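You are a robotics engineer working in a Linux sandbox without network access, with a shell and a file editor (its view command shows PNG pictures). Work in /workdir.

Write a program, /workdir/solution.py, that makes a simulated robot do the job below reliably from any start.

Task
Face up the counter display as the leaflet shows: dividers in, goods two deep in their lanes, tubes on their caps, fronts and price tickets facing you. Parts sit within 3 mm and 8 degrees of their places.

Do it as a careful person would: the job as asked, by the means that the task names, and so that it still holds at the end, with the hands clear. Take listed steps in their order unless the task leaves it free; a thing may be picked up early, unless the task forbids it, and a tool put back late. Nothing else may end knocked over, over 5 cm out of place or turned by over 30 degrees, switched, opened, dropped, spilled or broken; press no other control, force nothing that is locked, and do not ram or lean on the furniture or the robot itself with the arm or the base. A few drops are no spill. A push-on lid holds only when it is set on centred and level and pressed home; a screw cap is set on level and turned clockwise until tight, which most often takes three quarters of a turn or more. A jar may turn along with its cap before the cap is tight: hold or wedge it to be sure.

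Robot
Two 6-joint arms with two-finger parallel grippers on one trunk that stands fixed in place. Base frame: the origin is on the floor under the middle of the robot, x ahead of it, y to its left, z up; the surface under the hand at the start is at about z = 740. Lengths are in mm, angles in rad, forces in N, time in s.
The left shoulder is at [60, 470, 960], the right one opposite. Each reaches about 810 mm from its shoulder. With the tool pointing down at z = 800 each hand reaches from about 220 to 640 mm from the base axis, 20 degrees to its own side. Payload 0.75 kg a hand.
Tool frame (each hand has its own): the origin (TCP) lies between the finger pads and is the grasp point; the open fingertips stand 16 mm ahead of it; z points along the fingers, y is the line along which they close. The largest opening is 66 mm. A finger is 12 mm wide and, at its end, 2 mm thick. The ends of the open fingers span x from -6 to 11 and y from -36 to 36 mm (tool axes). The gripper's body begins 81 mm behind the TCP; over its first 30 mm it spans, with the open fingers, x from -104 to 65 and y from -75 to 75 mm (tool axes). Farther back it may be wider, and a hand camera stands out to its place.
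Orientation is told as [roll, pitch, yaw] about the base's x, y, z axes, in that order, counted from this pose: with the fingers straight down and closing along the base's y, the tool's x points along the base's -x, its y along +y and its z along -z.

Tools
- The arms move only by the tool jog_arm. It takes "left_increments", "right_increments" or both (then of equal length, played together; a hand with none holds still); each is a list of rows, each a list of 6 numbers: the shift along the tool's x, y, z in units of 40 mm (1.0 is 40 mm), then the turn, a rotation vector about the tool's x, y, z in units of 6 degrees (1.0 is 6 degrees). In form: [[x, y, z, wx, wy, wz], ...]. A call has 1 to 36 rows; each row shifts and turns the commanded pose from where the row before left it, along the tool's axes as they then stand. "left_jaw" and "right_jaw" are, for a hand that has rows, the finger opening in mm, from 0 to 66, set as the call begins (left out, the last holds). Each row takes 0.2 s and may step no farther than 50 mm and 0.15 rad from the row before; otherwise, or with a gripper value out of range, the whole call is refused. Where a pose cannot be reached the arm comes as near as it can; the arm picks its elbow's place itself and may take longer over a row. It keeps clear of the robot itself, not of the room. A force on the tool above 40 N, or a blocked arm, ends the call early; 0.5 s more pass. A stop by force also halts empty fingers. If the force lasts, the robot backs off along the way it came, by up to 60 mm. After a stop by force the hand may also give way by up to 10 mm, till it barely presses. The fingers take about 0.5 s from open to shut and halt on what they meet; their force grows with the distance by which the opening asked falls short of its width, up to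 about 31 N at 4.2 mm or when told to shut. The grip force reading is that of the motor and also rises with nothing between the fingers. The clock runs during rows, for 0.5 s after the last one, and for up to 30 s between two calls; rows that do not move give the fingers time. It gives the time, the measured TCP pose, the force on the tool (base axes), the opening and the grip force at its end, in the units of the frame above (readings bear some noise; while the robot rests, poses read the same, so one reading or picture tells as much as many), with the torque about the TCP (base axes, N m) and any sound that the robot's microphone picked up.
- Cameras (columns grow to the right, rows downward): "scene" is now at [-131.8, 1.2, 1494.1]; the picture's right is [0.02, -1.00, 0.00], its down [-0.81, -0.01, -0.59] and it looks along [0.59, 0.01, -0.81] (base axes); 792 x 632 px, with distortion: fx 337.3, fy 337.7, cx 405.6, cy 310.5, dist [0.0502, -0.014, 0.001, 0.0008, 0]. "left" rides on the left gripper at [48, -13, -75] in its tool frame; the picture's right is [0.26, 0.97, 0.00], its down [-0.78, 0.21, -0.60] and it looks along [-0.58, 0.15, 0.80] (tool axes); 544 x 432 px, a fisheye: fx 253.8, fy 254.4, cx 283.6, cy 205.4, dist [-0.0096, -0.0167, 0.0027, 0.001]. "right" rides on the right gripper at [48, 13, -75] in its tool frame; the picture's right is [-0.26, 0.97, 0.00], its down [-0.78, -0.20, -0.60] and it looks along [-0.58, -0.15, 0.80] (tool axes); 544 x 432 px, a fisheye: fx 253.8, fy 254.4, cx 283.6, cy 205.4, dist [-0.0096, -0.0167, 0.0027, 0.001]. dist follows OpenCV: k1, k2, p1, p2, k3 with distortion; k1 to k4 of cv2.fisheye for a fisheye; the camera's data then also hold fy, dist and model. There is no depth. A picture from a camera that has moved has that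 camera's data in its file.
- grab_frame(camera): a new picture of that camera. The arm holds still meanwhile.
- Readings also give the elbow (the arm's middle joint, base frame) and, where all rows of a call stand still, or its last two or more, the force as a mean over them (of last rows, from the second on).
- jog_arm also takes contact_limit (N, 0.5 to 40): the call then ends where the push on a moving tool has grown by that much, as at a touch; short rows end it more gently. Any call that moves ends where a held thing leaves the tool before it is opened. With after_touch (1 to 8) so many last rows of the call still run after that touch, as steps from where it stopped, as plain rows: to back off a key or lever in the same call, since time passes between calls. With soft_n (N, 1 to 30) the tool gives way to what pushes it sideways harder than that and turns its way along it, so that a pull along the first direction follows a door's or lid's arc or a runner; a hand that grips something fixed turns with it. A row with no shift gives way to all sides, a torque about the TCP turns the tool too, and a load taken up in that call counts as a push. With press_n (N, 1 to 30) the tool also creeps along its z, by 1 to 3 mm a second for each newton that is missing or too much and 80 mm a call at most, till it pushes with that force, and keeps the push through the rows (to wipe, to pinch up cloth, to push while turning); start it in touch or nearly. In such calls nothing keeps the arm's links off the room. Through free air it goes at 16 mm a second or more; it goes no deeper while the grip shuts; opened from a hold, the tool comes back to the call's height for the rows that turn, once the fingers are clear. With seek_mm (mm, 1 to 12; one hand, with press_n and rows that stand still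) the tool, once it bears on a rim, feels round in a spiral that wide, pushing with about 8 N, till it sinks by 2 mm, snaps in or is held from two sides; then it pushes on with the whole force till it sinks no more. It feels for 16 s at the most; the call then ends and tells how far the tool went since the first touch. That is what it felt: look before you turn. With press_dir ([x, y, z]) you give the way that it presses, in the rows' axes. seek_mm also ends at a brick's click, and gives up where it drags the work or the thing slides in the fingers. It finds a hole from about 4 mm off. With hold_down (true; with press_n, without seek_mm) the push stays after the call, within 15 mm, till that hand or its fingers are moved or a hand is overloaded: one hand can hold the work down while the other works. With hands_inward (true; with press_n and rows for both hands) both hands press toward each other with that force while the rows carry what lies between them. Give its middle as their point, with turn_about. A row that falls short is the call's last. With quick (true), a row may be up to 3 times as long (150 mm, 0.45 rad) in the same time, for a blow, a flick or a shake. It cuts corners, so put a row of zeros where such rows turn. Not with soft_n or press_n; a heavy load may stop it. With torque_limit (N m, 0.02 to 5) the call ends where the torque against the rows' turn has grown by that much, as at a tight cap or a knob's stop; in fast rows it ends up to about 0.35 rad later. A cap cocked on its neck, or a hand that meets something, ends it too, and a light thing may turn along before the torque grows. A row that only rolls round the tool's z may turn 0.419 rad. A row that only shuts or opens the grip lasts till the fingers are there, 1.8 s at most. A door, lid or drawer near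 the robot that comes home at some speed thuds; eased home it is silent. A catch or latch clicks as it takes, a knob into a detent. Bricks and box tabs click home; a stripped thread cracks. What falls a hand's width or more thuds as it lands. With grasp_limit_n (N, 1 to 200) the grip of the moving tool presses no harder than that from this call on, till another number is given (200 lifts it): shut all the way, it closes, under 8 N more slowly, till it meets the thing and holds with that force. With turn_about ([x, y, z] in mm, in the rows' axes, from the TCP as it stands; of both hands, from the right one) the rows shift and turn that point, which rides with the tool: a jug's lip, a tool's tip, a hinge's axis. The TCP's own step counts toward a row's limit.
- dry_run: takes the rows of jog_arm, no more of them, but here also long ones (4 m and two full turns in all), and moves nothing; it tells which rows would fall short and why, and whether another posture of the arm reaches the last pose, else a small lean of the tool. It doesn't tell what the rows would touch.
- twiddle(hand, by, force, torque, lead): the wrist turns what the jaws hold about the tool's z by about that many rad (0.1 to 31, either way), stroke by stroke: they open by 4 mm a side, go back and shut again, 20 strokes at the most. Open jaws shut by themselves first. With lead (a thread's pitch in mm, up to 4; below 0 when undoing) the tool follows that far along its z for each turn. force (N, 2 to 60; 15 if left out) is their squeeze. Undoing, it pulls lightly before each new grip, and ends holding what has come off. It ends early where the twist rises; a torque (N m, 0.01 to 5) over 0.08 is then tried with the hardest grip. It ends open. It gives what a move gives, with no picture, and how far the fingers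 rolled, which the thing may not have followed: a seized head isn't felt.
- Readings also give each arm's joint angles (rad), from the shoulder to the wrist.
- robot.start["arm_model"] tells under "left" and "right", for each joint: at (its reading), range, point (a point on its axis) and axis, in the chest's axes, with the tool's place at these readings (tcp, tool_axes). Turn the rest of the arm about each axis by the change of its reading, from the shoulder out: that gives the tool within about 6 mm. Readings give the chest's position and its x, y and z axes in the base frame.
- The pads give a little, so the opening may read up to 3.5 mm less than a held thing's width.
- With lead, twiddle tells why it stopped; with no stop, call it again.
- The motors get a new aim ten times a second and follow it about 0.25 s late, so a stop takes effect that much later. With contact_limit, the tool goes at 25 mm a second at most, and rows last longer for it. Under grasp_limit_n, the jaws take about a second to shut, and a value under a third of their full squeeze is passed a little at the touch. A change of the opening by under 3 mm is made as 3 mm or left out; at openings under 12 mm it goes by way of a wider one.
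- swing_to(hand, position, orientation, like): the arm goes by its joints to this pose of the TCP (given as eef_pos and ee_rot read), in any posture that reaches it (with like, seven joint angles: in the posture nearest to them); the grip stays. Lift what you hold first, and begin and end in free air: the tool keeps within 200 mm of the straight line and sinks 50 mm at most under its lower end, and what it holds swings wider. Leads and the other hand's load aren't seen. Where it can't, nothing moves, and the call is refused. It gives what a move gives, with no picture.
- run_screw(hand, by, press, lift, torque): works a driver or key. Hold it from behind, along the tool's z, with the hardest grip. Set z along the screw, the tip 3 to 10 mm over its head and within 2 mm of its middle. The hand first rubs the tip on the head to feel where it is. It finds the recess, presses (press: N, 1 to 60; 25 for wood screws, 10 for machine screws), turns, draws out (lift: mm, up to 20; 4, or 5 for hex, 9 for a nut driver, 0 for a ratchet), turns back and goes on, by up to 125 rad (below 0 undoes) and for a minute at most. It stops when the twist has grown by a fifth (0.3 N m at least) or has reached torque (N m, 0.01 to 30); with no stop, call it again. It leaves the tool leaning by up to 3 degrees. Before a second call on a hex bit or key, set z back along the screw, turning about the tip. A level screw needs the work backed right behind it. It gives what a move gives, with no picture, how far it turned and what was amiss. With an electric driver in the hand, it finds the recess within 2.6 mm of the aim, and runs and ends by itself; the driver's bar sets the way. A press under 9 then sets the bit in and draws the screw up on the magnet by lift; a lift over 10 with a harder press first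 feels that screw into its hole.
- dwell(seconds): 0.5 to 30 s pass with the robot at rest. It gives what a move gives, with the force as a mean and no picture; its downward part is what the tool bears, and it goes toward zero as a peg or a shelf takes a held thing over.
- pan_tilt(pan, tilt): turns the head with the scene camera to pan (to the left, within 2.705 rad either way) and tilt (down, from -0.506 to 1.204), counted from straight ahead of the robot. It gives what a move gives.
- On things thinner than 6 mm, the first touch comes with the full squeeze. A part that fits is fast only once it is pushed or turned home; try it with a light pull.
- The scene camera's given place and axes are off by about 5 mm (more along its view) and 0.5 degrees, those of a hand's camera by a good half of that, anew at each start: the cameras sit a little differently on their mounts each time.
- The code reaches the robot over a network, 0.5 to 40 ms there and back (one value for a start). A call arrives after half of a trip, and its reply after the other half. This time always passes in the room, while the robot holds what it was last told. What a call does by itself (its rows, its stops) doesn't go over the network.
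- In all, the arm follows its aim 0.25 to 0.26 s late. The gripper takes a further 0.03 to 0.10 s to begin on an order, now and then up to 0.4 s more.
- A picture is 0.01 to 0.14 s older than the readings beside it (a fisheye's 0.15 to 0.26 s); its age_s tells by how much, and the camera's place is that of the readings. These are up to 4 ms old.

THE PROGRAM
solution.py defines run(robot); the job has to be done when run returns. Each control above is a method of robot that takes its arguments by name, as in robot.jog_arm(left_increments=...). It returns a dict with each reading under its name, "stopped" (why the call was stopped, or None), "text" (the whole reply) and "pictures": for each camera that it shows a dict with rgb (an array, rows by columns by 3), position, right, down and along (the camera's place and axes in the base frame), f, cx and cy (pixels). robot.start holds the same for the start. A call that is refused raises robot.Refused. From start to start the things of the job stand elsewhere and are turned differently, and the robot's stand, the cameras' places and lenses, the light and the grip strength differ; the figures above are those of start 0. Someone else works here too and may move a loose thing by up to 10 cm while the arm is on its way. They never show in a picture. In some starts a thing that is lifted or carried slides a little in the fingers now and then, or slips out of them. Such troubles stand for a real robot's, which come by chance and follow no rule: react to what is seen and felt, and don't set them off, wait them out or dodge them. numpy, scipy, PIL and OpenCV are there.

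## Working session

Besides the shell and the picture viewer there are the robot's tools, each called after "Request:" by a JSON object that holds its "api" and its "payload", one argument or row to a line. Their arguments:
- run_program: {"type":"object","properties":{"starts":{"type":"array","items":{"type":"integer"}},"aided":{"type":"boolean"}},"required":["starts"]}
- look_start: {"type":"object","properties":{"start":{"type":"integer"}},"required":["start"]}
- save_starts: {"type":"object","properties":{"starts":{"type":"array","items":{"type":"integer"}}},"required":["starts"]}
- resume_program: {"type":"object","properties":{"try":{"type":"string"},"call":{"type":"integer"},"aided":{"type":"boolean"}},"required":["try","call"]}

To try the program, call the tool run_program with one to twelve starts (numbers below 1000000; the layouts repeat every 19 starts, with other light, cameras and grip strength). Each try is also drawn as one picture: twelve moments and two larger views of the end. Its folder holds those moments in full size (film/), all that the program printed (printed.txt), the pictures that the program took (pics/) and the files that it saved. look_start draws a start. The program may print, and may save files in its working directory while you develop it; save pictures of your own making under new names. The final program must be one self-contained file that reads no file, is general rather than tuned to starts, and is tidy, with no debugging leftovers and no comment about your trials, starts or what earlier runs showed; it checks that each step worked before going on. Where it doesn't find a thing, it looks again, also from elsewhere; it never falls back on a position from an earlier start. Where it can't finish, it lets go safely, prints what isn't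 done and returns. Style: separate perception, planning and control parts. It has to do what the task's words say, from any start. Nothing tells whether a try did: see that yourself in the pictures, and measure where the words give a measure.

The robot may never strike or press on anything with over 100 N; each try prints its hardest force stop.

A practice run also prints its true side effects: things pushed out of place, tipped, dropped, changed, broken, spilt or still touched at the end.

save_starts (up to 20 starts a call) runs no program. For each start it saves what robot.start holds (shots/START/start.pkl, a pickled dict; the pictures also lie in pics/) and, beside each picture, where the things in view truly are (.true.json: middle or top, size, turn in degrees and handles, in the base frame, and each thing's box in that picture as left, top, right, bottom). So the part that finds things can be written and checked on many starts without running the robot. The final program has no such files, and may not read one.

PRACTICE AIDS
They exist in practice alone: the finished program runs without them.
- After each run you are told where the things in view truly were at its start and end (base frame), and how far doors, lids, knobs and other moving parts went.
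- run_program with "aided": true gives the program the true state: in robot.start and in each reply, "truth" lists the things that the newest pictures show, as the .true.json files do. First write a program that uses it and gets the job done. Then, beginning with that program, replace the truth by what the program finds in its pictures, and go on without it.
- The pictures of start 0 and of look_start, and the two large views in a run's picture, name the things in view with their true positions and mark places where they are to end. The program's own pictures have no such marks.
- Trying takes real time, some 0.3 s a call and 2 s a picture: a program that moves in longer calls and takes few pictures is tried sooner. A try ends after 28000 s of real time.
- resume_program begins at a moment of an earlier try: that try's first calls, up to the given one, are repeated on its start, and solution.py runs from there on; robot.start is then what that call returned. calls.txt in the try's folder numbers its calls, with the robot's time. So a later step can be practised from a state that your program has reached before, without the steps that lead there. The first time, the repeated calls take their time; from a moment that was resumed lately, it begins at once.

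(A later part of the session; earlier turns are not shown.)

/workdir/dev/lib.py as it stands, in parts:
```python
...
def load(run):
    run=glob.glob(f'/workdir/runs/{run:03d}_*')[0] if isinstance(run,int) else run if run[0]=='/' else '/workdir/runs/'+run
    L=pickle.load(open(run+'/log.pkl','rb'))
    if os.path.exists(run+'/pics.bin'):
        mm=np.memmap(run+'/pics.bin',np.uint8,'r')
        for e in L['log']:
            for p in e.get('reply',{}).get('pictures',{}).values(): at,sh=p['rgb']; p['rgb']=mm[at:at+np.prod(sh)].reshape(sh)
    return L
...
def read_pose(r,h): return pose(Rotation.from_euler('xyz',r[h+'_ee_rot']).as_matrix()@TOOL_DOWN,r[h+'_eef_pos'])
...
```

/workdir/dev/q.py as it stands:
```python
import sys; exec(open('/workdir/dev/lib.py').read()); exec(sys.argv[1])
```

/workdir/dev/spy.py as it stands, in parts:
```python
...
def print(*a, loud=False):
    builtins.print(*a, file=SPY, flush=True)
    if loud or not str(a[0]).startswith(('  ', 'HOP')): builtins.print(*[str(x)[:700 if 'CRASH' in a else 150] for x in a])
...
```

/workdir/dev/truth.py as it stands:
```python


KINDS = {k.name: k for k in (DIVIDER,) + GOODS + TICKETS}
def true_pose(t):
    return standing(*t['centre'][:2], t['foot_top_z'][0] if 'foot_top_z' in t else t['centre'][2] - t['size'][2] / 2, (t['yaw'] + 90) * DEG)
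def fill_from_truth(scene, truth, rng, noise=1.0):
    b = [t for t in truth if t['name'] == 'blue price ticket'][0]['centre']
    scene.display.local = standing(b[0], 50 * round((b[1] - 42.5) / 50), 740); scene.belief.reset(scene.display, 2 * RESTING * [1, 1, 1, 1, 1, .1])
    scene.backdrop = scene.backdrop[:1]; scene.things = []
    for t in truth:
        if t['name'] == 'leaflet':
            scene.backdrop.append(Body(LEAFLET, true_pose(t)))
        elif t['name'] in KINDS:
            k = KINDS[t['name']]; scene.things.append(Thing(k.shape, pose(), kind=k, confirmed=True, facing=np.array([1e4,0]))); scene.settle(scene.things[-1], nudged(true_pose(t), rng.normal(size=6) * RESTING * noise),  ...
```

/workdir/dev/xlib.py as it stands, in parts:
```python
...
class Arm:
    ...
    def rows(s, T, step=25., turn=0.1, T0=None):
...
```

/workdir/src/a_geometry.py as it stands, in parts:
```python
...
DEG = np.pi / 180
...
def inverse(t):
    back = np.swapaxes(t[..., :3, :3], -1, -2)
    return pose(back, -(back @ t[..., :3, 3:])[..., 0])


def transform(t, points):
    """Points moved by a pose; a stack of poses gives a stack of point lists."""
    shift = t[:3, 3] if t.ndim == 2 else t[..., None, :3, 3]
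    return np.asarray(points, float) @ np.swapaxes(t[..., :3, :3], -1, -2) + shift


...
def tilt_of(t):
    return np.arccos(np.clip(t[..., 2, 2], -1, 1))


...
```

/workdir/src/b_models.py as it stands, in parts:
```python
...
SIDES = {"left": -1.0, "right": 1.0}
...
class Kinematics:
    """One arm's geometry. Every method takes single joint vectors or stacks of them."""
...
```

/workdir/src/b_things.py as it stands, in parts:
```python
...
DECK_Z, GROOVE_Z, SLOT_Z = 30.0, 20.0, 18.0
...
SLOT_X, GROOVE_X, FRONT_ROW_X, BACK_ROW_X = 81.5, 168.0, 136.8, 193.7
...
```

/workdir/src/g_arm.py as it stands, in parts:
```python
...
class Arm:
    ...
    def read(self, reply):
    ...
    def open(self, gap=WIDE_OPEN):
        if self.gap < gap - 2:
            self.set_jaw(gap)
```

```bash
cd /workdir && tail -7 runs/024_start60/spy.txt | cut -c1-150; tail -7 runs/024_start61/spy.txt | cut -c1-150; grep -A32 "HOP.*orange price" runs/024_start60/spy.txt | cut -c1-190 | head -34
```

```text
    front of lane 4 believed 0.5 0.0 -0.1 0/0 true 0.2 0.0 -0.5 0/0
    slot 1 believed -0.5 0.6 0.0 -0/4 true -2.5 1.0 0.0 0/7
    slot 2 believed 0.1 0.2 0.0 -0/1 true 0.5 1.0 0.0 0/0
    slot 3 believed 0.0 -0.6 0.1 0/0 true 0.5 0.0 0.0 0/0
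    slot 4 believed 0.1 -0.5 -0.3 0/1 true 0.5 -1.0 0.0 0/0
The display is faced up.
END calls 1023 hops 24 t 2325 real 2620 cpu 484 MB 321
    front of lane 4 believed 0.5 0.9 -0.1 0/0 true 0.2 1.0 -0.5 0/0
    slot 1 believed 0.3 -0.1 -0.2 -0/1 true 0.5 0.0 0.0 0/0
    slot 2 believed -0.1 0.2 0.0 -0/1 true 0.5 1.0 0.0 0/0
    slot 3 believed -0.1 -0.1 0.5 0/5 true 2.5 0.0 0.0 0/6
    slot 4 believed -0.0 -0.5 -0.1 0/1 true 0.5 0.0 0.0 0/0
The display is faced up.
END calls 927 hops 22 t 2070 real 2473 cpu 425 MB 291
HOP #970 t=2193 orange price ticket [359. -29.] -> slot 1           (  81  120    0) l h 53 tilt 36 az  90 lift 30 tw 0 lean 12 cost 6.9
  #976 s d 0.0/0.0 [D90]  0.3s
  #977 l d 0.4/0.1 [D78 *opt91] err -0.0 0.6 -0.3 yaw 0.2 tilt 0/0.3 at -0.0 -128.4 3.7 0.9s
  #979 l d 0.4/0.1 [D74 *opt86] err -0.0 0.5 -0.3 yaw 0.2 tilt 0/0.3 at -0.0 -128.4 3.7 0.6s
  holds: gap 4.0 (width 5.0) grip 21.7
  watcher far 229 az 15 elev 29 across 0.72
  #992 l d 0.9/0.2 [D76 *opt99] err 0.6 0.1 0.8 yaw 0.2 tilt 12/11.8 at 68.8 151.1 93.3 in hand -1.7 -0.0 0.3|-0.1 -0.6 0.1 0.8s
  #993 r d 0.4/0.1 [D86 *opt89] err 0.7 -0.4 0.4 yaw 0.2 tilt 12/11.8 at 68.9 150.8 93.0 in hand -1.3 0.0 0.8|-0.1 -0.9 0.1 1.2s
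  #995 l d 1.0/0.1 [D84 *opt97] err 0.7 -0.2 -0.2 yaw -0.0 tilt 12/12.2 at 79.1 121.0 43.4 in hand -1.4 0.0 0.8|-0.1 -0.9 0.2 1.0s
  #996 r d 0.2/0.1 [D79 *opt97] err -0.3 0.4 -0.1 yaw -0.1 tilt 12/12.2 at 79.1 120.5 43.5 in hand -1.1 0.0 0.9|-0.1 -0.8 0.2 2.1s
  #1001 l d 0.2/0.1 [D84 *opt83] err 0.1 -0.5 -0.3 yaw -0.1 tilt 12/12.6 at 82.7 119.5 33.3 in hand -1.2 -0.0 0.9|-0.2 -0.8 0.1 1.0s
  #1002 r d 0.4/0.1 [D82 *opt93] err 0.1 -0.6 -0.4 yaw -0.0 tilt 12/12.6 at 82.6 119.4 33.2 in hand -1.1 -0.0 1.0|-0.2 -0.8 0.1 1.3s
  #1005 l d 0.2/0.0 [D81 *opt95] err -0.2 -0.1 -0.6 yaw -0.1 tilt 14/12.4 at 81.3 121.0 25.0 in hand -1.2 0.0 0.9|-0.2 -0.8 0.1 0.7s
  #1006 r d 0.4/0.0 [D82 *opt98] err -0.2 -0.3 -0.6 yaw -0.1 tilt 14/12.4 at 81.3 120.7 25.0 in hand -1.2 0.0 1.1|-0.2 -0.6 0.1 1.3s
  #1009 l d 0.1/0.1 [D72 *opt98 nt47] err -0.6 -0.2 -0.7 yaw -0.2 tilt 6/4.1 at 81.1 120.4 17.4 0.8s
  #1010 r d 0.4/0.0 [D82 *opt90] err -0.6 -0.2 -0.1 yaw -0.2 tilt 6/4.2 at 81.2 120.6 18.0 1.3s
  #1012 l d 0.3/0.0 [D72 *opt95 nt42] err 0.1 -0.2 -0.1 yaw -0.2 tilt 7/4.4 at 81.0 120.6 18.0 0.7s
  #1013 r d 0.4/0.0 [D84 *opt93] err 0.1 -0.3 -0.1 yaw -0.2 tilt 7/4.4 at 81.0 120.6 18.0 1.2s
  #1015 l d 0.5/0.1 [D70 *opt97] err 0.0 -0.3 -0.1 yaw -0.2 tilt 7/4.5 at 81.0 120.6 18.0 0.6s
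  #1016 r d 0.3/0.0 [D85 *opt93] err 0.0 -0.3 -0.0 yaw -0.2 tilt 7/4.6 at 81.0 120.6 18.1 1.2s
  PLACED believed -0.5 0.6 0.1 -0/4 true -2.5 1.0 0.0 0/7
  #1019 r d 1.0/0.1 [D86 wt45]  1.5s
  #1021 r d 0.5/0.1 [D67 ld46 wt25]  3.0s
  CHECK step 4 True
    groove 1 believed 0.7 -1.5 -0.6 0/2 true 0.0 0.0 -0.5 0/0
    groove 2 believed 0.4 -1.7 -0.5 -0/1 true 0.0 0.0 -0.5 0/0
    groove 3 believed 0.2 1.9 -0.4 0/3 true 0.0 0.0 -0.5 0/0
    back of lane 1 believed -1.1 -0.6 -0.1 -2/0 true -1.3 -1.0 0.0 -1/0
    back of lane 2 believed -0.6 -0.3 -0.0 0/0 true -0.3 0.0 0.0 0/0
    back of lane 3 believed 0.4 -0.2 -0.0 1/0 true 0.7 0.0 0.0 2/0
    back of lane 4 believed -0.8 0.2 -0.4 -0/0 true -0.7 1.0 -0.5 0/0
    front of lane 1 believed 0.5 -1.6 0.1 -0/0 true 0.6 -1.0 0.0 1/0
    front of lane 2 believed -0.7 -0.1 0.0 0/0 true -0.4 0.0 0.0 0/0
```

```bash
cd /workdir && n=$(grep -n "TROUBLE" runs/024_start53/spy.txt | head -1 | cut -d: -f1); sed -n "$((n-12)),\$p" runs/024_start53/spy.txt | cut -c1-190 | head -50
```

```text
  touch: pressure -0.7 -> 3.8 in 1, height 0.4 off 1.4 -0.8
  #790 l d 0.3/0.0 [D86 *nt79] err 0.0 0.3 -0.0 yaw -0.3 tilt 0/0.2 at 138.4 40.3 30.0 2.5s
  #791 r d 0.2/0.0 [D88 *nt77 wt22] err 0.0 0.2 -0.0 yaw -0.3 tilt 0/0.2 at 138.4 40.2 30.0 4.3s
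  #793 l d 0.2/0.0 [D89 *nt83] err 0.1 0.2 -0.0 yaw -0.4 tilt 0/0.2 at 138.5 40.2 30.0 1.4s
  #794 r d 0.1/0.0 [D89 *nt83 wt22] err 0.1 0.2 -0.0 yaw -0.4 tilt 0/0.2 at 138.5 40.2 30.0 2.1s
  PLACED believed 1.7 0.2 -0.0 -0/0 true 1.6 0.0 0.0 0/0
HOP #794 t=1756 orange tube        [ 643. -163.] -> spot             (  32 -266   44) r h 92 tilt 68 az  90 lift 30 tw 0 lean 0 cost 9.7
  #799 s d 0.0/0.0 [D89 *ot82]  0.6s
  #800 r d 1.1/0.2 [D81 *ot46] err 1.0 -0.7 -0.1 yaw -0.4 tilt 0/0.0 at 281.5 -266.9 -0.1 3.6s
  #802 r d 0.5/0.0 [D82 *ot61 gsb31] err 0.8 -2.1 -0.1 yaw -2.8 tilt 0/0.0 at 281.3 -268.3 -0.1 8.0s
  holds: gap 35.9 (width 35.3) grip 32.3
STOPPED 809 jog_arm stopped in row 9 (right hand): the held thing left the tool; the commanded pose is now the measured one
  TROUBLE #811 the right arm was stopped: stopped in row 9 (right hand): the held thing left the tool; the commanded pose is now the measured one
Trying anew, for the right arm was stopped: stopped in row 9 (right hand): the held thing left the tool; the commanded pose is now the measured one.
  #814 r d 0.5/0.2 [D61 ot43]  [ot TURN 76] [ot JUMP 87] 5.0s
  #816 r d 0.5/0.1 [D70]  [ot LOST] 5.7s
  #818 s d 0.0/0.0 [D85]  2.2s
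  #820 r d 2.5/0.3 [D85 wt37]  4.1s
  #822 r d 1.7/0.1 [D82 wt45]  4.4s
  #824 r d 0.7/0.1 [D81 wt43]  2.9s
  #826 r d 0.3/0.1 [D85]  2.6s
  #830 l d 0.5/0.1 [D87]  2.1s
  #833 r d 0.2/0.1 [D81]  3.0s
  #836 l d 0.3/0.1 [D84]  3.8s
  #838 l d 0.4/0.1 [D81]  2.0s
  #840 l d 0.4/0.2 [D81]  1.3s
  #843 r d 0.4/0.1 [D68]  0.9s
  #846 l d 0.7/0.2 [D93]  1.2s
  #849 r d 0.2/0.1 [D80]  1.6s
  #851 r d 0.5/0.1 [D79]  2.6s
  #853 r d 0.4/0.1 [D75]  3.9s
  #855 r d 0.4/0.1 [D80 ld47]  2.8s
  #857 r d 0.3/0.1 [D82]  2.4s
  CHECK step 3 False
    front of lane 2 believed 1.6 0.0 -0.0 -1/0 true 1.6 0.0 0.0 0/0
    front of lane 3 believed 1.0 0.4 0.1 0/0 true 0.6 0.0 0.0 0/0
    front of lane 4 believed -0.4 -0.0 -0.0 0/0 true -0.8 0.0 -0.5 0/0
  #860 s d 0.0/0.0 [D85]  1.7s
  #862 r d 0.4/0.1 [D81 wt44]  3.9s
  #864 r d 0.6/0.1 [D88]  [ot found] 4.2s
  #867 l d 0.5/0.2 [D83 ld46]  1.8s
  #870 l d 0.8/0.2 [D85 wt41]  2.5s
  CHECK step 3 False
    front of lane 2 believed 1.7 0.0 -0.0 -0/0 true 1.6 0.0 0.0 0/0
    front of lane 3 believed 1.1 0.4 0.1 0/0 true 0.6 0.0 0.0 0/0
    front of lane 4 believed -0.5 0.2 -0.1 0/0 true -0.8 0.0 -0.5 0/0
  #872 l d 0.1/0.1 [D92 ot45]  2.2s
  #874 l d 0.2/0.1 [D85 wt45]  2.7s
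  CHECK step 3 False
    front of lane 2 believed 1.7 0.0 0.0 -0/0 true 1.6 0.0 0.0 0/0
```

View /workdir/runs/024_start53/film.png

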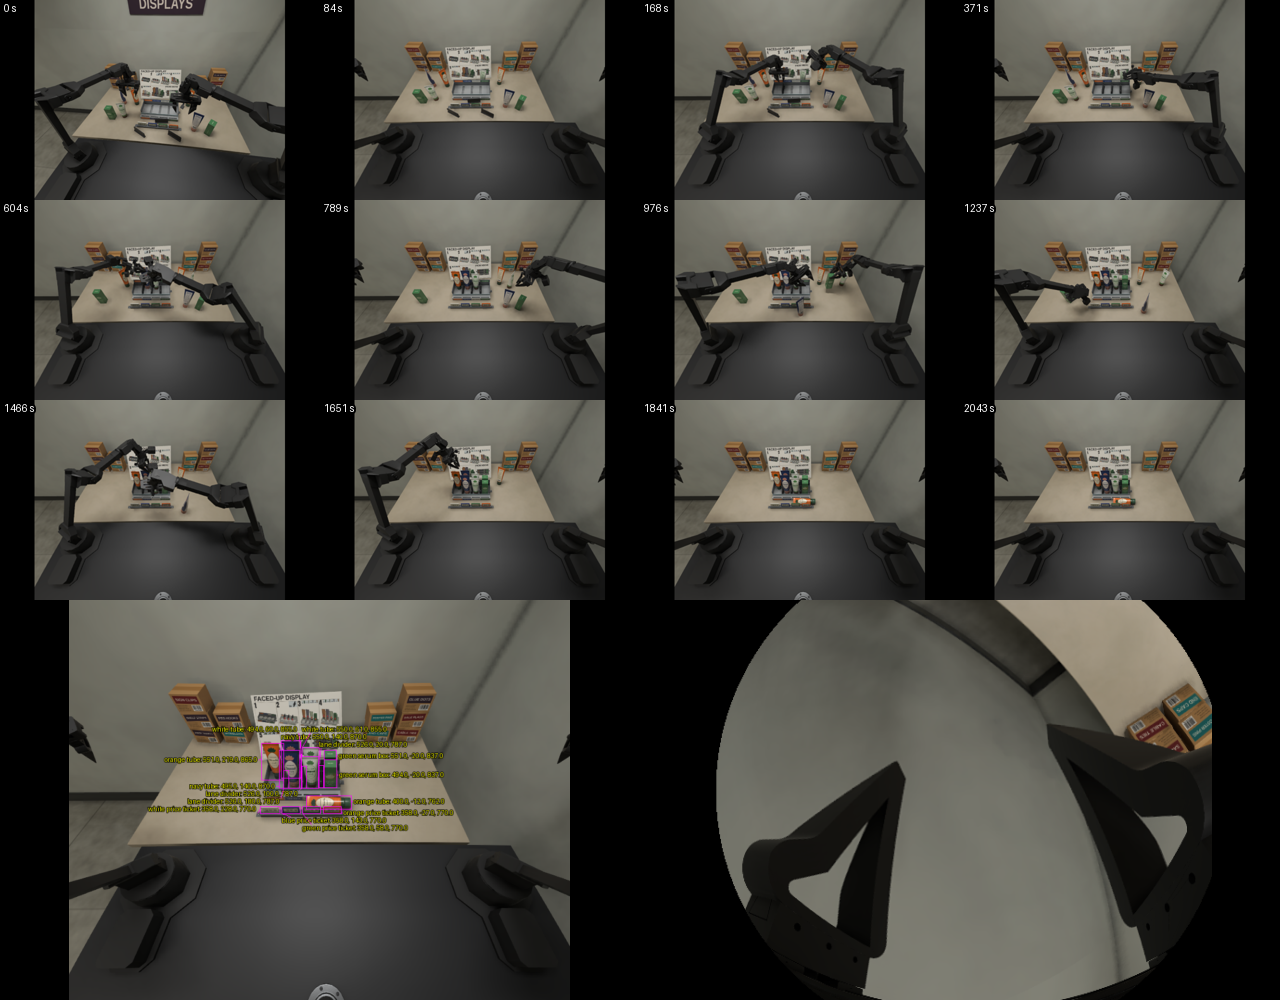

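```bash
cd /workdir && export OMP_NUM_THREADS=1 OPENBLAS_NUM_THREADS=1 && sed -n 1,60p dev/lib.py | cut -c1-260; sed -n 105,130p dev/lib.py | cut -c1-260; grep -l "left the tool" runs/*/spy.txt; cat dev/t5.py
```

```text
import glob, pickle, json, time, os
for _f in sorted(glob.glob('/workdir/src/*.py')): exec(compile(open(_f).read(), _f, 'exec'))
np.set_printoptions(precision=2, suppress=True, linewidth=170)
def load(run):
    run=glob.glob(f'/workdir/runs/{run:03d}_*')[0] if isinstance(run,int) else run if run[0]=='/' else '/workdir/runs/'+run
    L=pickle.load(open(run+'/log.pkl','rb'))
    if os.path.exists(run+'/pics.bin'):
        mm=np.memmap(run+'/pics.bin',np.uint8,'r')
        for e in L['log']:
            for p in e.get('reply',{}).get('pictures',{}).values(): at,sh=p['rgb']; p['rgb']=mm[at:at+np.prod(sh)].reshape(sh)
    return L
def tile(ims,name,n=3):
    ims=list(ims)
    while len(ims)%n: ims.append(np.zeros_like(ims[0]))
    cv2.imwrite('/workdir/v/'+name,np.vstack([np.hstack(ims[i:i+n]) for i in range(0,len(ims),n)]))
def overlay(view,sets,scale=2):
    im=cv2.resize(np.clip(view.rgb[:,:,::-1]*view.gain[::-1],0,255).astype(np.uint8),None,fx=scale,fy=scale,interpolation=cv2.INTER_CUBIC)
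    for e in sets:
        px=view.pixels(transform(e.body.pose,e.points))
        for i,p in enumerate(px):
            c=(0,255,255)
            if e.found is not None:
                r=abs((p-e.found[i])@e.normals[i]); c=(0,220,0) if r<1.2*e.noise[i] and e.weight[i]>.3 else (0,0,255) if e.weight[i]>.3 else (255,0,255)
            cv2.circle(im,tuple(np.rint(((p+.5)*scale-.5)*8).astype(int)),8,c,-1,cv2.LINE_AA,3)
    return im
def show(view,tracked,bodies,scale=2,reach=2):
    sets=[expected_edges(view,b,bodies) for b in tracked]
    for e in sets: match_edges(view,e,reach*e.noise)
    return overlay(view,sets,scale)
def read_pose(r,h): return pose(Rotation.from_euler('xyz',r[h+'_ee_rot']).as_matrix()@TOOL_DOWN,r[h+'_eef_pos'])
def upright(view,at,fov=60,size=(260,400),im=None):
    eye=view.pose[:3,3]; z=unit(np.array(at)-eye); x=unit(np.cross(z,UP)); y=np.cross(z,x); f=size[1]/2/np.tan(fov*DEG/2)
    u,v=np.meshgrid(np.arange(size[0])-size[0]/2,np.arange(size[1])-size[1]/2)
    px=view.pixels(eye+u[...,None]*x+v[...,None]*y+f*z)
    return np.clip(view.sample(px)[:,:,::-1],0,255).astype(np.uint8).copy()
fm=lambda v,k=1:' '.join('%6.1f'%(x*k) for x in v)
exec(open('/workdir/dev/truth.py').read())
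def replay(L,call):
    n=[n for n in L['notes'] if n['kind']=='pic' and n['call']==call][0]
    v=View(L['log'][call-1]['reply']['pictures'][n['hand']]); v.pose=n['camera']; v.gain=n['gain']
    B=[Body(DISPLAY,n['display'])]+[Body(KINDS[k].shape,p) for k,p,m in n['things'] if not m]
    al=B+[Body(TABLE,n['display'])]+([Body(hand_shape(round(n['gap'])),n['tool'])] if n['hand']!='scene' else [])
    for h,(q,g) in n.get('arms',{}).items():
        if h!=n['hand']: al=[Kinematics(h).body(q),Body(hand_shape(round(g)),Kinematics(h).tool(q))]+al
    return v,B,al
def pics(run,calls,n=3,scale=1,name='a.png',dots=True):
    L=load(run); ims=[]
    for c in calls:
        v,B,al=replay(L,c); im=show(v,B if dots else [],al,scale); im=cv2.resize(im,(int(544*scale),int(432*scale))); cv2.putText(im,str(c),(4,22),0,.7,(0,255,255),2); ims.append(im)
    tile(ims,name,n)
def calls(run,a,b):
    L=load(run)
    for i in range(a,b+1):
        e=L['log'][i-1]; r=e.get('reply',{}); h=e['kw'].get('hand') or e['kw'].get('camera') or [k for k in e['kw'] if 'incr' in k][0].split('_')[0]
        if e['name']=='grab_frame': print(i,'pic'); continue
        if not r: print(i,e); continue
        print(i,e['name'][:5],h[0],len(e['kw'].get(h+'_increments',[])),e['kw'].get(h+'_jaw',''),'pos',fm(r[h+'_eef_pos']),'rot',fm(r[h+'_ee_rot'],57.3),'F',fm(r[h+'_force']),'gap',r[h+'_finger_gap'],r[h+'_grasp_force'],r['stopped'] or '',r.get('sound',''))
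def truth_at(L,call):
    tr=[]
    for e in L['log'][:call][::-1]:
def full(L,n):
    v,B,al=replay(L,n['call']); lf=[t for t in L['start'].get('truth',[])+[t for e in L['log'][:60] for t in e.get('reply',{}).get('truth',[])] if t['name']=='leaflet']
    return v,B,al+[Body(CARTONS,n['display']),ROBOT_BASE]+[Body(LEAFLET,true_pose(t)) for t in lf[:1]]
def scene_at(L,call):
    n=[n for n in L['notes'] if n['kind']=='pic' and n['call']<=call][-1]; v,B,al=full(L,n)
    sc=Scene(); sc.display.local=n['display']; sc.backdrop+=[a for a in al if a.shape is LEAFLET]
    for t,(k,p,m) in zip(sc.things,n['things']):
        t.local=p; t.missing=m; t.confirmed=True
        for pl in PLACES:
            if pl.kind is t.kind and np.linalg.norm(sc.where(pl)[:3,3]-p[:3,3])<8: t.place=pl
    for h in sc.hands: h.motors=n['arms'][h.name][0]; h.update()
    return sc
runs/017_start5/spy.txt
runs/018_start0/spy.txt
runs/018_start4/spy.txt
runs/020_start5/spy.txt
runs/022_start34/spy.txt
runs/024_start53/spy.txt
import sys; exec(open('/workdir/dev/lib.py').read())
def scene_of(st):
    tr={}
    for c in ('scene','left','right'):
        for t in json.load(open(f'/workdir/shots/{st}/pics/000_{c}.true.json'))['things']: tr[(t['name'],*t['centre'])]=t
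    sc=Scene(); rng=np.random.default_rng(st); fill_from_truth(sc,list(tr.values()),rng); return sc,rng
if __name__=='__main__':
  for st in map(int,sys.argv[2:]):
    sc,rng=scene_of(st); pl=Planner(sc,rng); res=[]
    for k in range(int(sys.argv[1])):
        th=[t for t in sc.things if t.kind in GOODS][k%8]; old=th.local
        while True:
            ways=th.kind.stances[1+rng.integers(len(th.kind.sides))].reshape(-1,4,4)
            p=shifted(turn4:=pose(turn_z(rng.uniform(0,.3)))@ways[rng.integers(len(ways))],transform(sc.display.pose,(rng.uniform(-90,250),rng.uniform(-450,450),0)))
            if abs(p[1,3])<520 and pl.room_at(th.kind,p[None],sc.bodies(but=[th]))[0]>2: break
        th.local=p; t0=time.time(); place=[q for q in PLACES if q.kind is th.kind][0]
        ex=pl.exit(th,sc.bodies(but=[th])); h=pl.first_hops([(th,place)]); h2=h[0] if h else pl.next_hop([(th,place)])
        res.append((bool(h),bool(h2)))
        print(st,th.kind.name[:6],np.round(th.centre[:2]),'dir %4.0f'%(np.arctan2(p[1,2],p[0,2])/DEG),'room %.0f'%pl.room_at(th.kind,p[None],sc.bodies(but=[th]))[0],'exit %.1f n %d'%(ex.least,np.isfinite(ex.costs).sum()),h2 and ('own' if h2.thing is th else 'clear',h2.place is not None,round(h2.cost,1),np.round(h2.grasp.pose[:3,3])),'%.0fs'%(time.time()-t0))
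        th.local=old
    print(np.mean(res,0))
```

```bash
cd /workdir && export OMP_NUM_THREADS=1 OPENBLAS_NUM_THREADS=1 && cat > dev/an30.py <<'E'
import sys; exec(open('/workdir/dev/lib.py').read())
K={h:Kinematics(h) for h in SIDES}
for run in ['017_start5','018_start0','018_start4','020_start5','022_start34','024_start53']:
    if not os.path.exists('/workdir/runs/'+run+'/log.pkl'): continue
    L=load(run); log=L['log']
    for i,e in enumerate(log,1):
        r=e.get('reply') or {}
        if 'left the tool' not in (r.get('stopped') or ''): continue
        h=[h for h in SIDES if h+'_increments' in e['kw']][0]
        j=max(k for k in range(i) if log[k]['kw'].get(h+'_jaw')==0); T0=read_pose(log[j]['reply'],h); T=read_pose(r,h)
        row=int(r['stopped'].split('row ')[1].split()[0]); rows=np.array(e['kw'][h+'_increments'])
        hop=[n['text'] for n in L['notes'] if n['kind']=='hop' and n['call']<i][-1]
        print(run,i,'calls since grip',i-j-1,'dt %.1f'%(r['t']-log[j]['reply']['t']),'up %.0f'%(T[2,3]-T0[2,3]),'far %.0f'%np.linalg.norm((T-T0)[:2,3]),'tilt %.0f'%(tilt_of(T@inverse(T0))/DEG),'row',row,'of',len(rows),'mm/row',np.round(np.linalg.norm(rows[max(row-3,0):row,:3],axis=1)*40),r.get('sound'),'\n     ',hop[:120])
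E
python dev/an30.py; python dev/q.py "calls('024_start53',803,812)" | cut -c1-200
```

```text
017_start5 735 calls since grip 1 dt 2.8 up 53 far 1 tilt 1 row 8 of 18 mm/row [8. 7. 7.] None 
      orange tube        [553. -26.] -> front of lane 1  ( 137  120    0) l h184 tilt 86 az  90 lift 56 tw 0 lean 0 cost 3.8
018_start0 684 calls since grip 2 dt 5.9 up 55 far 92 tilt 6 row 6 of 13 mm/row [30. 36. 40.] None 
      navy tube          [392. 434.] -> front of lane 2  ( 137   40    0) l h 92 tilt 56 az 150 lift 30 tw 0 lean 0 cost 9.9
018_start4 743 calls since grip 1 dt 2.0 up 42 far 6 tilt 1 row 6 of 14 mm/row [ 8.  8. 10.] None 
      navy tube          [ 343. -188.] -> front of lane 2  ( 137   40    0) l h194 tilt 62 az  90 lift 30 tw 0 lean 0 cost 4.4
020_start5 467 calls since grip 1 dt 2.7 up 43 far 14 tilt 1 row 8 of 16 mm/row [11.  7.  7.] None 
      green serum box    [388. 158.] -> front of lane 4  ( 137 -120    0) r h116 tilt 62 az   0 lift 30 tw 0 lean 0 cost 6.4
022_start34 407 calls since grip 8 dt 24.5 up 47 far 25 tilt 3 row 6 of 15 mm/row [7. 7. 7.] None 
      green serum box    [ 356. -299.] -> spot             (  18 -413  118) r h116 tilt  0 az   0 lift 30 tw 0 lean 0 cost 11.
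024_start53 809 calls since grip 4 dt 13.2 up 92 far 258 tilt 3 row 9 of 14 mm/row [34. 28. 22.] None 
      orange tube        [ 643. -163.] -> spot             (  32 -266   44) r h 92 tilt 68 az  90 lift 30 tw 0 lean 0 cost 9.7
803 jog_a r 5  pos  626.3 -194.7  838.3 rot    5.7   66.1 -116.5 F    2.8    0.6   -1.8 gap 65.9 0.1  
804 jog_a r 10  pos  644.7 -166.9  828.6 rot    8.4   66.4 -115.1 F    2.6    0.2    0.5 gap 65.9 0.1  
805 jog_a r 4 0.0 pos  645.1 -167.2  828.6 rot    8.3   66.4 -115.5 F    3.5    0.9    0.3 gap 35.9 33.0  
806 jog_a r 9  pos  645.8 -168.2  856.1 rot    8.5   66.1 -115.7 F    1.2    0.4   -2.9 gap 35.9 33.0  
807 jog_a r 12  pos  619.2 -206.8  875.6 rot    8.5   66.3 -115.7 F    1.1    0.6   -3.0 gap 35.9 32.3  
808 jog_a r 24  pos  490.1 -189.7 1100.9 rot  -22.5   65.5  122.2 F   -1.9   -3.0   -4.6 gap 35.9 33.5  
809 jog_a r 14  pos  389.6 -132.0  920.8 rot    2.0   68.2  137.5 F   -1.2   -0.9    2.6 gap 0.0 25.6 stopped in row 9 (right hand): the held thing left the tool; the commanded pose is now the measure
810 swing r 0  pos  390.9 -133.1  920.8 rot    2.4   68.3  137.6 F    0.4    1.8   -2.6 gap 0.0 26.7  
811 jog_a r 17  pos  391.4 -136.5 1011.1 rot    2.8   68.4  137.7 F   -1.2    1.1   -0.7 gap 0.0 25.5  
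812 jog_a r 12  pos  362.2  -97.3 1031.8 rot   24.2   42.5  173.5 F    1.6    1.7    0.1 gap 0.0 25.7  
```

```bash
cd /workdir && export OMP_NUM_THREADS=1 OPENBLAS_NUM_THREADS=1 && cat > dev/an31.py <<'E'
import sys; exec(open('/workdir/dev/lib.py').read())
for run in sys.argv[1:]:
    if not os.path.exists(run+'/log.pkl'): continue
    L=load(os.path.abspath(run)); log=L['log']; N=[n for n in L['notes'] if n['kind']=='pic']
    b=[t for t in L['start']['truth'] if t['name']=='blue price ticket'][0]['centre']; origin=np.array([b[0],50*round((b[1]-42.5)/50),740])
    for i,e in enumerate(log,1):
        h=[h for h in SIDES if e['kw'].get(h+'_jaw')==16]
        if not h: continue
        h=h[0]; hop=[n['text'] for n in L['notes'] if n['kind']=='hop' and n['call']<i][-1]; name=hop[:18].strip()
        end=min([n['call'] for n in L['notes'] if n['kind']=='hop' and n['call']>i]+[i+14]); out=[]
        for n in [n for n in N if i<n['call']<=end and n['hand']==h]:
            T=inverse(n['display'])@n['tool']; tips=transform(T,np.array([(3,s*n['gap']/2,16) for s in (1,-1)])); tip=tips[np.argmin(tips[:,0])]-(SLOT_X,0,SLOT_Z)
            m=[m for m in N if m['call']==n['call']+1 and m['hand']!=h] or [n]; m=m[0]
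            tr=[t for t in log[m['call']-1]['reply']['truth'] if t['name']==name]; p=inverse(m['display'])@[p for k,p,_ in m['things'] if k==name][0]
            s='c %.1f'%(transform(p,(0,0,26))[0]-SLOT_X)+(' true %.1f/%d z%d'%(tr[0]['centre'][0]-origin[0]-SLOT_X,tr[0]['tilt'],tr[0]['centre'][2]-784) if tr else '')
            out.append(('tip %.1f z%.0f lean %.0f '%(tip[0],tip[2],np.arcsin(abs(T[2,1]))/DEG) if tip[2]<55 else '')+s)
        print(run[-7:],i,name[:2],h[0],hop.split('tilt')[1][:3],' | '.join(out[:-1]))
E
python dev/an31.py runs/022_* runs/024_* | cut -c1-200
```

```text
start31 978 bl r   0 tip -3.1 z45 lean 33 c 0.5 true 0.5/0 z0 | c 0.4 true 0.5/0 z0
start31 1019 wh r  12 tip -4.1 z43 lean 30 c 0.6 true 0.5/0 z0 | c 0.6 true 0.5/0 z0
start31 1060 gr r  36 tip -5.2 z44 lean 18 c 0.8 true 0.5/0 z0 | c 0.8 true 0.5/0 z0Traceback (most recent call last):
  File "/workdir/dev/an31.py", line 14, in <module>
    tr=[t for t in log[m['call']-1]['reply']['truth'] if t['name']==name]; p=inverse(m['display'])@[p for k,p,_ in m['things'] if k==name][0]
                                                                                                   ~~~~~~~~~~~~~~~~~~~~~~~~~~~~~~~~~~~~~~~^^^
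IndexError: list index out of range
```

```bash
cd /workdir && export OMP_NUM_THREADS=1 OPENBLAS_NUM_THREADS=1 && sed -i "s/name=hop\[:18\].strip()/name=hop.split('[')[0].strip()/" dev/an31.py && python dev/an31.py runs/022_* runs/024_* | cut -c1-170
```

```text
start31 978 bl r   0 tip -3.1 z45 lean 33 c 0.5 true 0.5/0 z0 | c 0.4 true 0.5/0 z0
start31 1019 wh r  12 tip -4.1 z43 lean 30 c 0.6 true 0.5/0 z0 | c 0.6 true 0.5/0 z0
start31 1060 gr r  36 tip -5.2 z44 lean 18 c 0.8 true 0.5/0 z0 | c 0.8 true 0.5/0 z0
start31 1107 or r   0 tip -4.5 z41 lean 33 c 0.6 true 0.5/0 z0
start32 795 bl l   0 tip -0.8 z44 lean 33 c 0.8 true 1.5/1 z0 | c 0.6 true 0.5/0 z0
start32 833 wh l  12 tip -1.3 z46 lean 33 c 1.0 true 1.5/1 z0 | c 0.6 true 0.5/0 z0
start32 875 gr r  36 tip -2.9 z46 lean 18 c 0.6 true 0.5/0 z0 | c 0.6 true 0.5/0 z0
start32 912 or l  36 tip -1.3 z46 lean 18 c 1.5 true 1.5/2 z0 | c 1.1 true 0.5/0 z0
start33 847 bl l   0 tip -0.7 z45 lean 33 c 1.0 true 1.5/2 z0 | c 0.7 true 0.5/0 z0
start33 887 wh l   0 tip -0.6 z44 lean 30 c 1.1 true 1.5/1 z0 | c 0.7 true 0.5/0 z0
start33 927 gr r  36 tip -3.9 z44 lean 18 c 0.6 true 0.5/0 z0 | c 0.6 true 0.5/0 z0
start33 966 or l  36 tip -3.1 z44 lean 18 c 0.6 true 0.5/0 z0 | c 0.7 true 0.5/0 z0
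start34 809 wh l   0 tip -1.0 z46 lean 33 c 0.4 true 1.5/0 z0
start34 848 bl l   0 tip -3.7 z43 lean 27 c 0.5 true 0.5/0 z0 | c 0.6 true 0.5/0 z0
start34 909 gr r  36 tip -4.9 z43 lean 18 c 0.6 true 0.5/0 z0 | c 0.6 true 0.5/0 z0
start34 949 or l  36 tip -1.5 z46 lean 18 c 1.3 true 1.5/1 z0 | c 0.9 true 0.5/0 z0
start38 781 bl r  12 tip -4.5 z43 lean 33 c 0.6 true 0.5/0 z0 | c 0.6 true 0.5/0 z0
start38 821 gr r  36 tip -2.8 z43 lean 18 c 0.7 true 0.5/0 z0 | c 0.6 true 0.5/0 z0
start38 860 wh l  24 tip -2.4 z41 lean 33 c 0.7 true 1.5/1 z0 | c 0.5 true 0.5/0 z0
start38 899 or r  24 tip -3.2 z43 lean 33 c 0.5 true 0.5/0 z0 | c 0.5 true 0.5/0 z0 | c 0.5 true 0.5/0 z0
start45 755 bl r  12 tip -5.3 z43 lean 33 c 0.4 true 0.5/0 z0 | c 0.3 true 0.5/0 z0
start45 798 wh r  12 tip -6.0 z43 lean 32 c 0.2 true 0.5/0 z0 | c 0.2 true 0.5/0 z0
start45 842 or r  12 tip -4.4 z43 lean 33 c 0.5 true 0.5/0 z0 | c 0.6 true 0.5/0 z0
start45 882 gr r  36 tip -4.3 z45 lean 18 c 0.7 true 0.5/0 z0 | c 0.7 true 0.5/0 z0 | c 0.7 true 0.5/0 z0
start54 1042 bl l   0 tip 1.0 z45 lean 33 c 1.6 true 1.5/3 z0 | c 1.2 true 0.5/0 z0
start54 1086 wh l   0 tip 0.3 z45 lean 33 c 1.2 true 1.5/2 z0 | c 1.0 true 0.5/0 z0
start54 1129 gr r  36 tip 0.2 z47 lean 18 c -0.2 true 2.5/4 z0 | c 0.1 true 0.5/0 z0
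start54 1171 or l  36 tip -1.6 z45 lean 18 c 1.2 true 1.5/2 z0 | c 0.9 true 0.5/0 z0
start55 665 bl l   0 tip -1.7 z42 lean 33 c 0.4 true 0.5/0 z0 | c 0.3 true 0.5/0 z0
start55 706 wh l   0 tip -1.4 z42 lean 33 c 0.2 true 0.5/0 z0 | c 0.3 true 0.5/0 z0
start55 748 gr r  36 tip -1.8 z47 lean 18 c 1.0 true 1.5/1 z0 | c 0.8 true 0.5/0 z0
start55 794 or l  36 tip -3.0 z43 lean 18 c 0.6 true 0.5/0 z0 | c 0.7 true 0.5/0 z0
start56 705 bl r   0 tip -1.4 z46 lean 33 c 0.3 true 1.5/0 z0 | c 0.3 true 1.5/0 z0
start56 746 wh r   0 tip -4.0 z43 lean 32 c 0.3 true 0.5/0 z0 | c 0.2 true 0.5/0 z0
start56 796 or r   0 tip -0.8 z45 lean 33 c 0.9 true 1.5/0 z0 | c 0.9 true 0.5/0 z0
start56 838 gr r  36 tip -4.0 z44 lean 18 c 0.6 true 1.5/0 z0 | c 0.6 true 1.5/0 z0
start58 828 bl l   0 tip -1.9 z44 lean 33 c 0.3 true 0.5/0 z0 | c 0.3 true 0.5/0 z0
start58 871 gr r  36 tip -2.1 z43 lean 18 c 0.8 true 1.5/1 z0 | c 0.8 true 0.5/0 z0
start58 926 wh l  12 tip -1.6 z42 lean 33 c 0.8 true 1.5/1 z0 | c 0.5 true 0.5/0 z0
start58 974 or l  36 tip -1.0 z46 lean 21 c 1.8 true 1.5/3 z0 | c 1.7 true 0.5/0 z0
start59 791 bl r   0 tip 1.4 z47 lean 33 c 1.8 true 2.5/4 z0 | c 1.9 true 0.5/0 z0
start59 831 wh r   0 tip -0.2 z43 lean 30 c 1.1 true 1.5/2 z0 | c 0.8 true 0.5/0 z0
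start59 872 gr r  36 tip -0.8 z45 lean 18 c 1.6 true 1.5/3 z0 | c 1.5 true 0.5/0 z0
start59 913 or r   0 tip 0.7 z44 lean 33 c 1.7 true 1.5/3 z0 | c 0.5 true 0.5/0 z0 | c 0.4 true 0.5/0 z0
start60 877 wh l   0 tip -1.3 z44 lean 33 c 0.4 true 0.5/1 z0 | c 0.4 true 0.5/0 z0
start60 918 bl l   0 tip -4.0 z44 lean 33 c 0.2 true 0.5/0 z0 | c 0.2 true 0.5/0 z0
start60 961 gr r  36 tip -4.2 z44 lean 18 c 0.8 true 0.5/0 z0 | c 0.8 true 0.5/0 z0
start60 1007 or l  36 tip -6.3 z43 lean 18 c -2.1 true -1.5/6 z0 | c -2.4 true -2.5/7 z0
start61 779 bl l   0 tip 0.1 z44 lean 33 c 1.3 true 1.5/2 z0 | c 1.1 true 0.5/0 z0
start61 822 wh l   0 tip 1.9 z45 lean 33 c 2.2 true 2.5/6 z0 | c 2.3 true 2.5/6 z0
start61 865 gr r  36 tip -3.6 z43 lean 18 c 0.6 true 0.5/0 z0 | c 0.6 true 0.5/0 z0
start61 907 or l  36 tip -2.3 z44 lean 18 c 0.7 true 0.5/0 z0 | c 0.6 true 0.5/0 z0 | c 0.6 true 0.5/0 z0
```

```bash
cd /workdir && export OMP_NUM_THREADS=1 OPENBLAS_NUM_THREADS=1 && python dev/q.py "
L=load('024_start53')
for c in (814,816,864,872):
    print(c,[t for t in L['log'][c-1]['reply']['truth'] if t['name']=='orange tube' and t['centre'][2]<800])
    n=[n for n in L['notes'] if n['kind']=='pic' and n['call']==c][0]
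    for k,p,m in n['things']:
        if k=='orange tube' and p[2,2]<.5: q=inverse(n['display'])@p; print('   ',m,q[:3,3],q[:3,2],transform(p,(0,0,95)))
pics('024_start53',[814,816,864,872],n=2,scale=1.3)
"
```

```text
814 [{'name': 'orange tube', 'centre': [400.0, -12.0, 762.0], 'size': [67.0, 47.0, 190.0], 'yaw': 0.0, 'tilt': 91, 'foot_top_z': [724.0, 800.0]}]
816 [{'name': 'orange tube', 'centre': [400.0, -12.0, 762.0], 'size': [67.0, 47.0, 190.0], 'yaw': 0.0, 'tilt': 91, 'foot_top_z': [724.0, 800.0]}]
864 [{'name': 'orange tube', 'centre': [400.0, -12.0, 762.0], 'size': [67.0, 47.0, 190.0], 'yaw': 0.0, 'tilt': 91, 'foot_top_z': [724.0, 800.0]}]
    False [  41.03 -206.74   27.15] [ 0.01  0.99 -0.1 ] [402.77 -11.47 757.34]
872 [{'name': 'orange tube', 'centre': [400.0, -12.0, 762.0], 'size': [67.0, 47.0, 190.0], 'yaw': 0.0, 'tilt': 91, 'foot_top_z': [724.0, 800.0]}]
    False [  41.5  -206.79   27.15] [ 0.01  0.99 -0.1 ] [402.54 -11.51 757.36]
```

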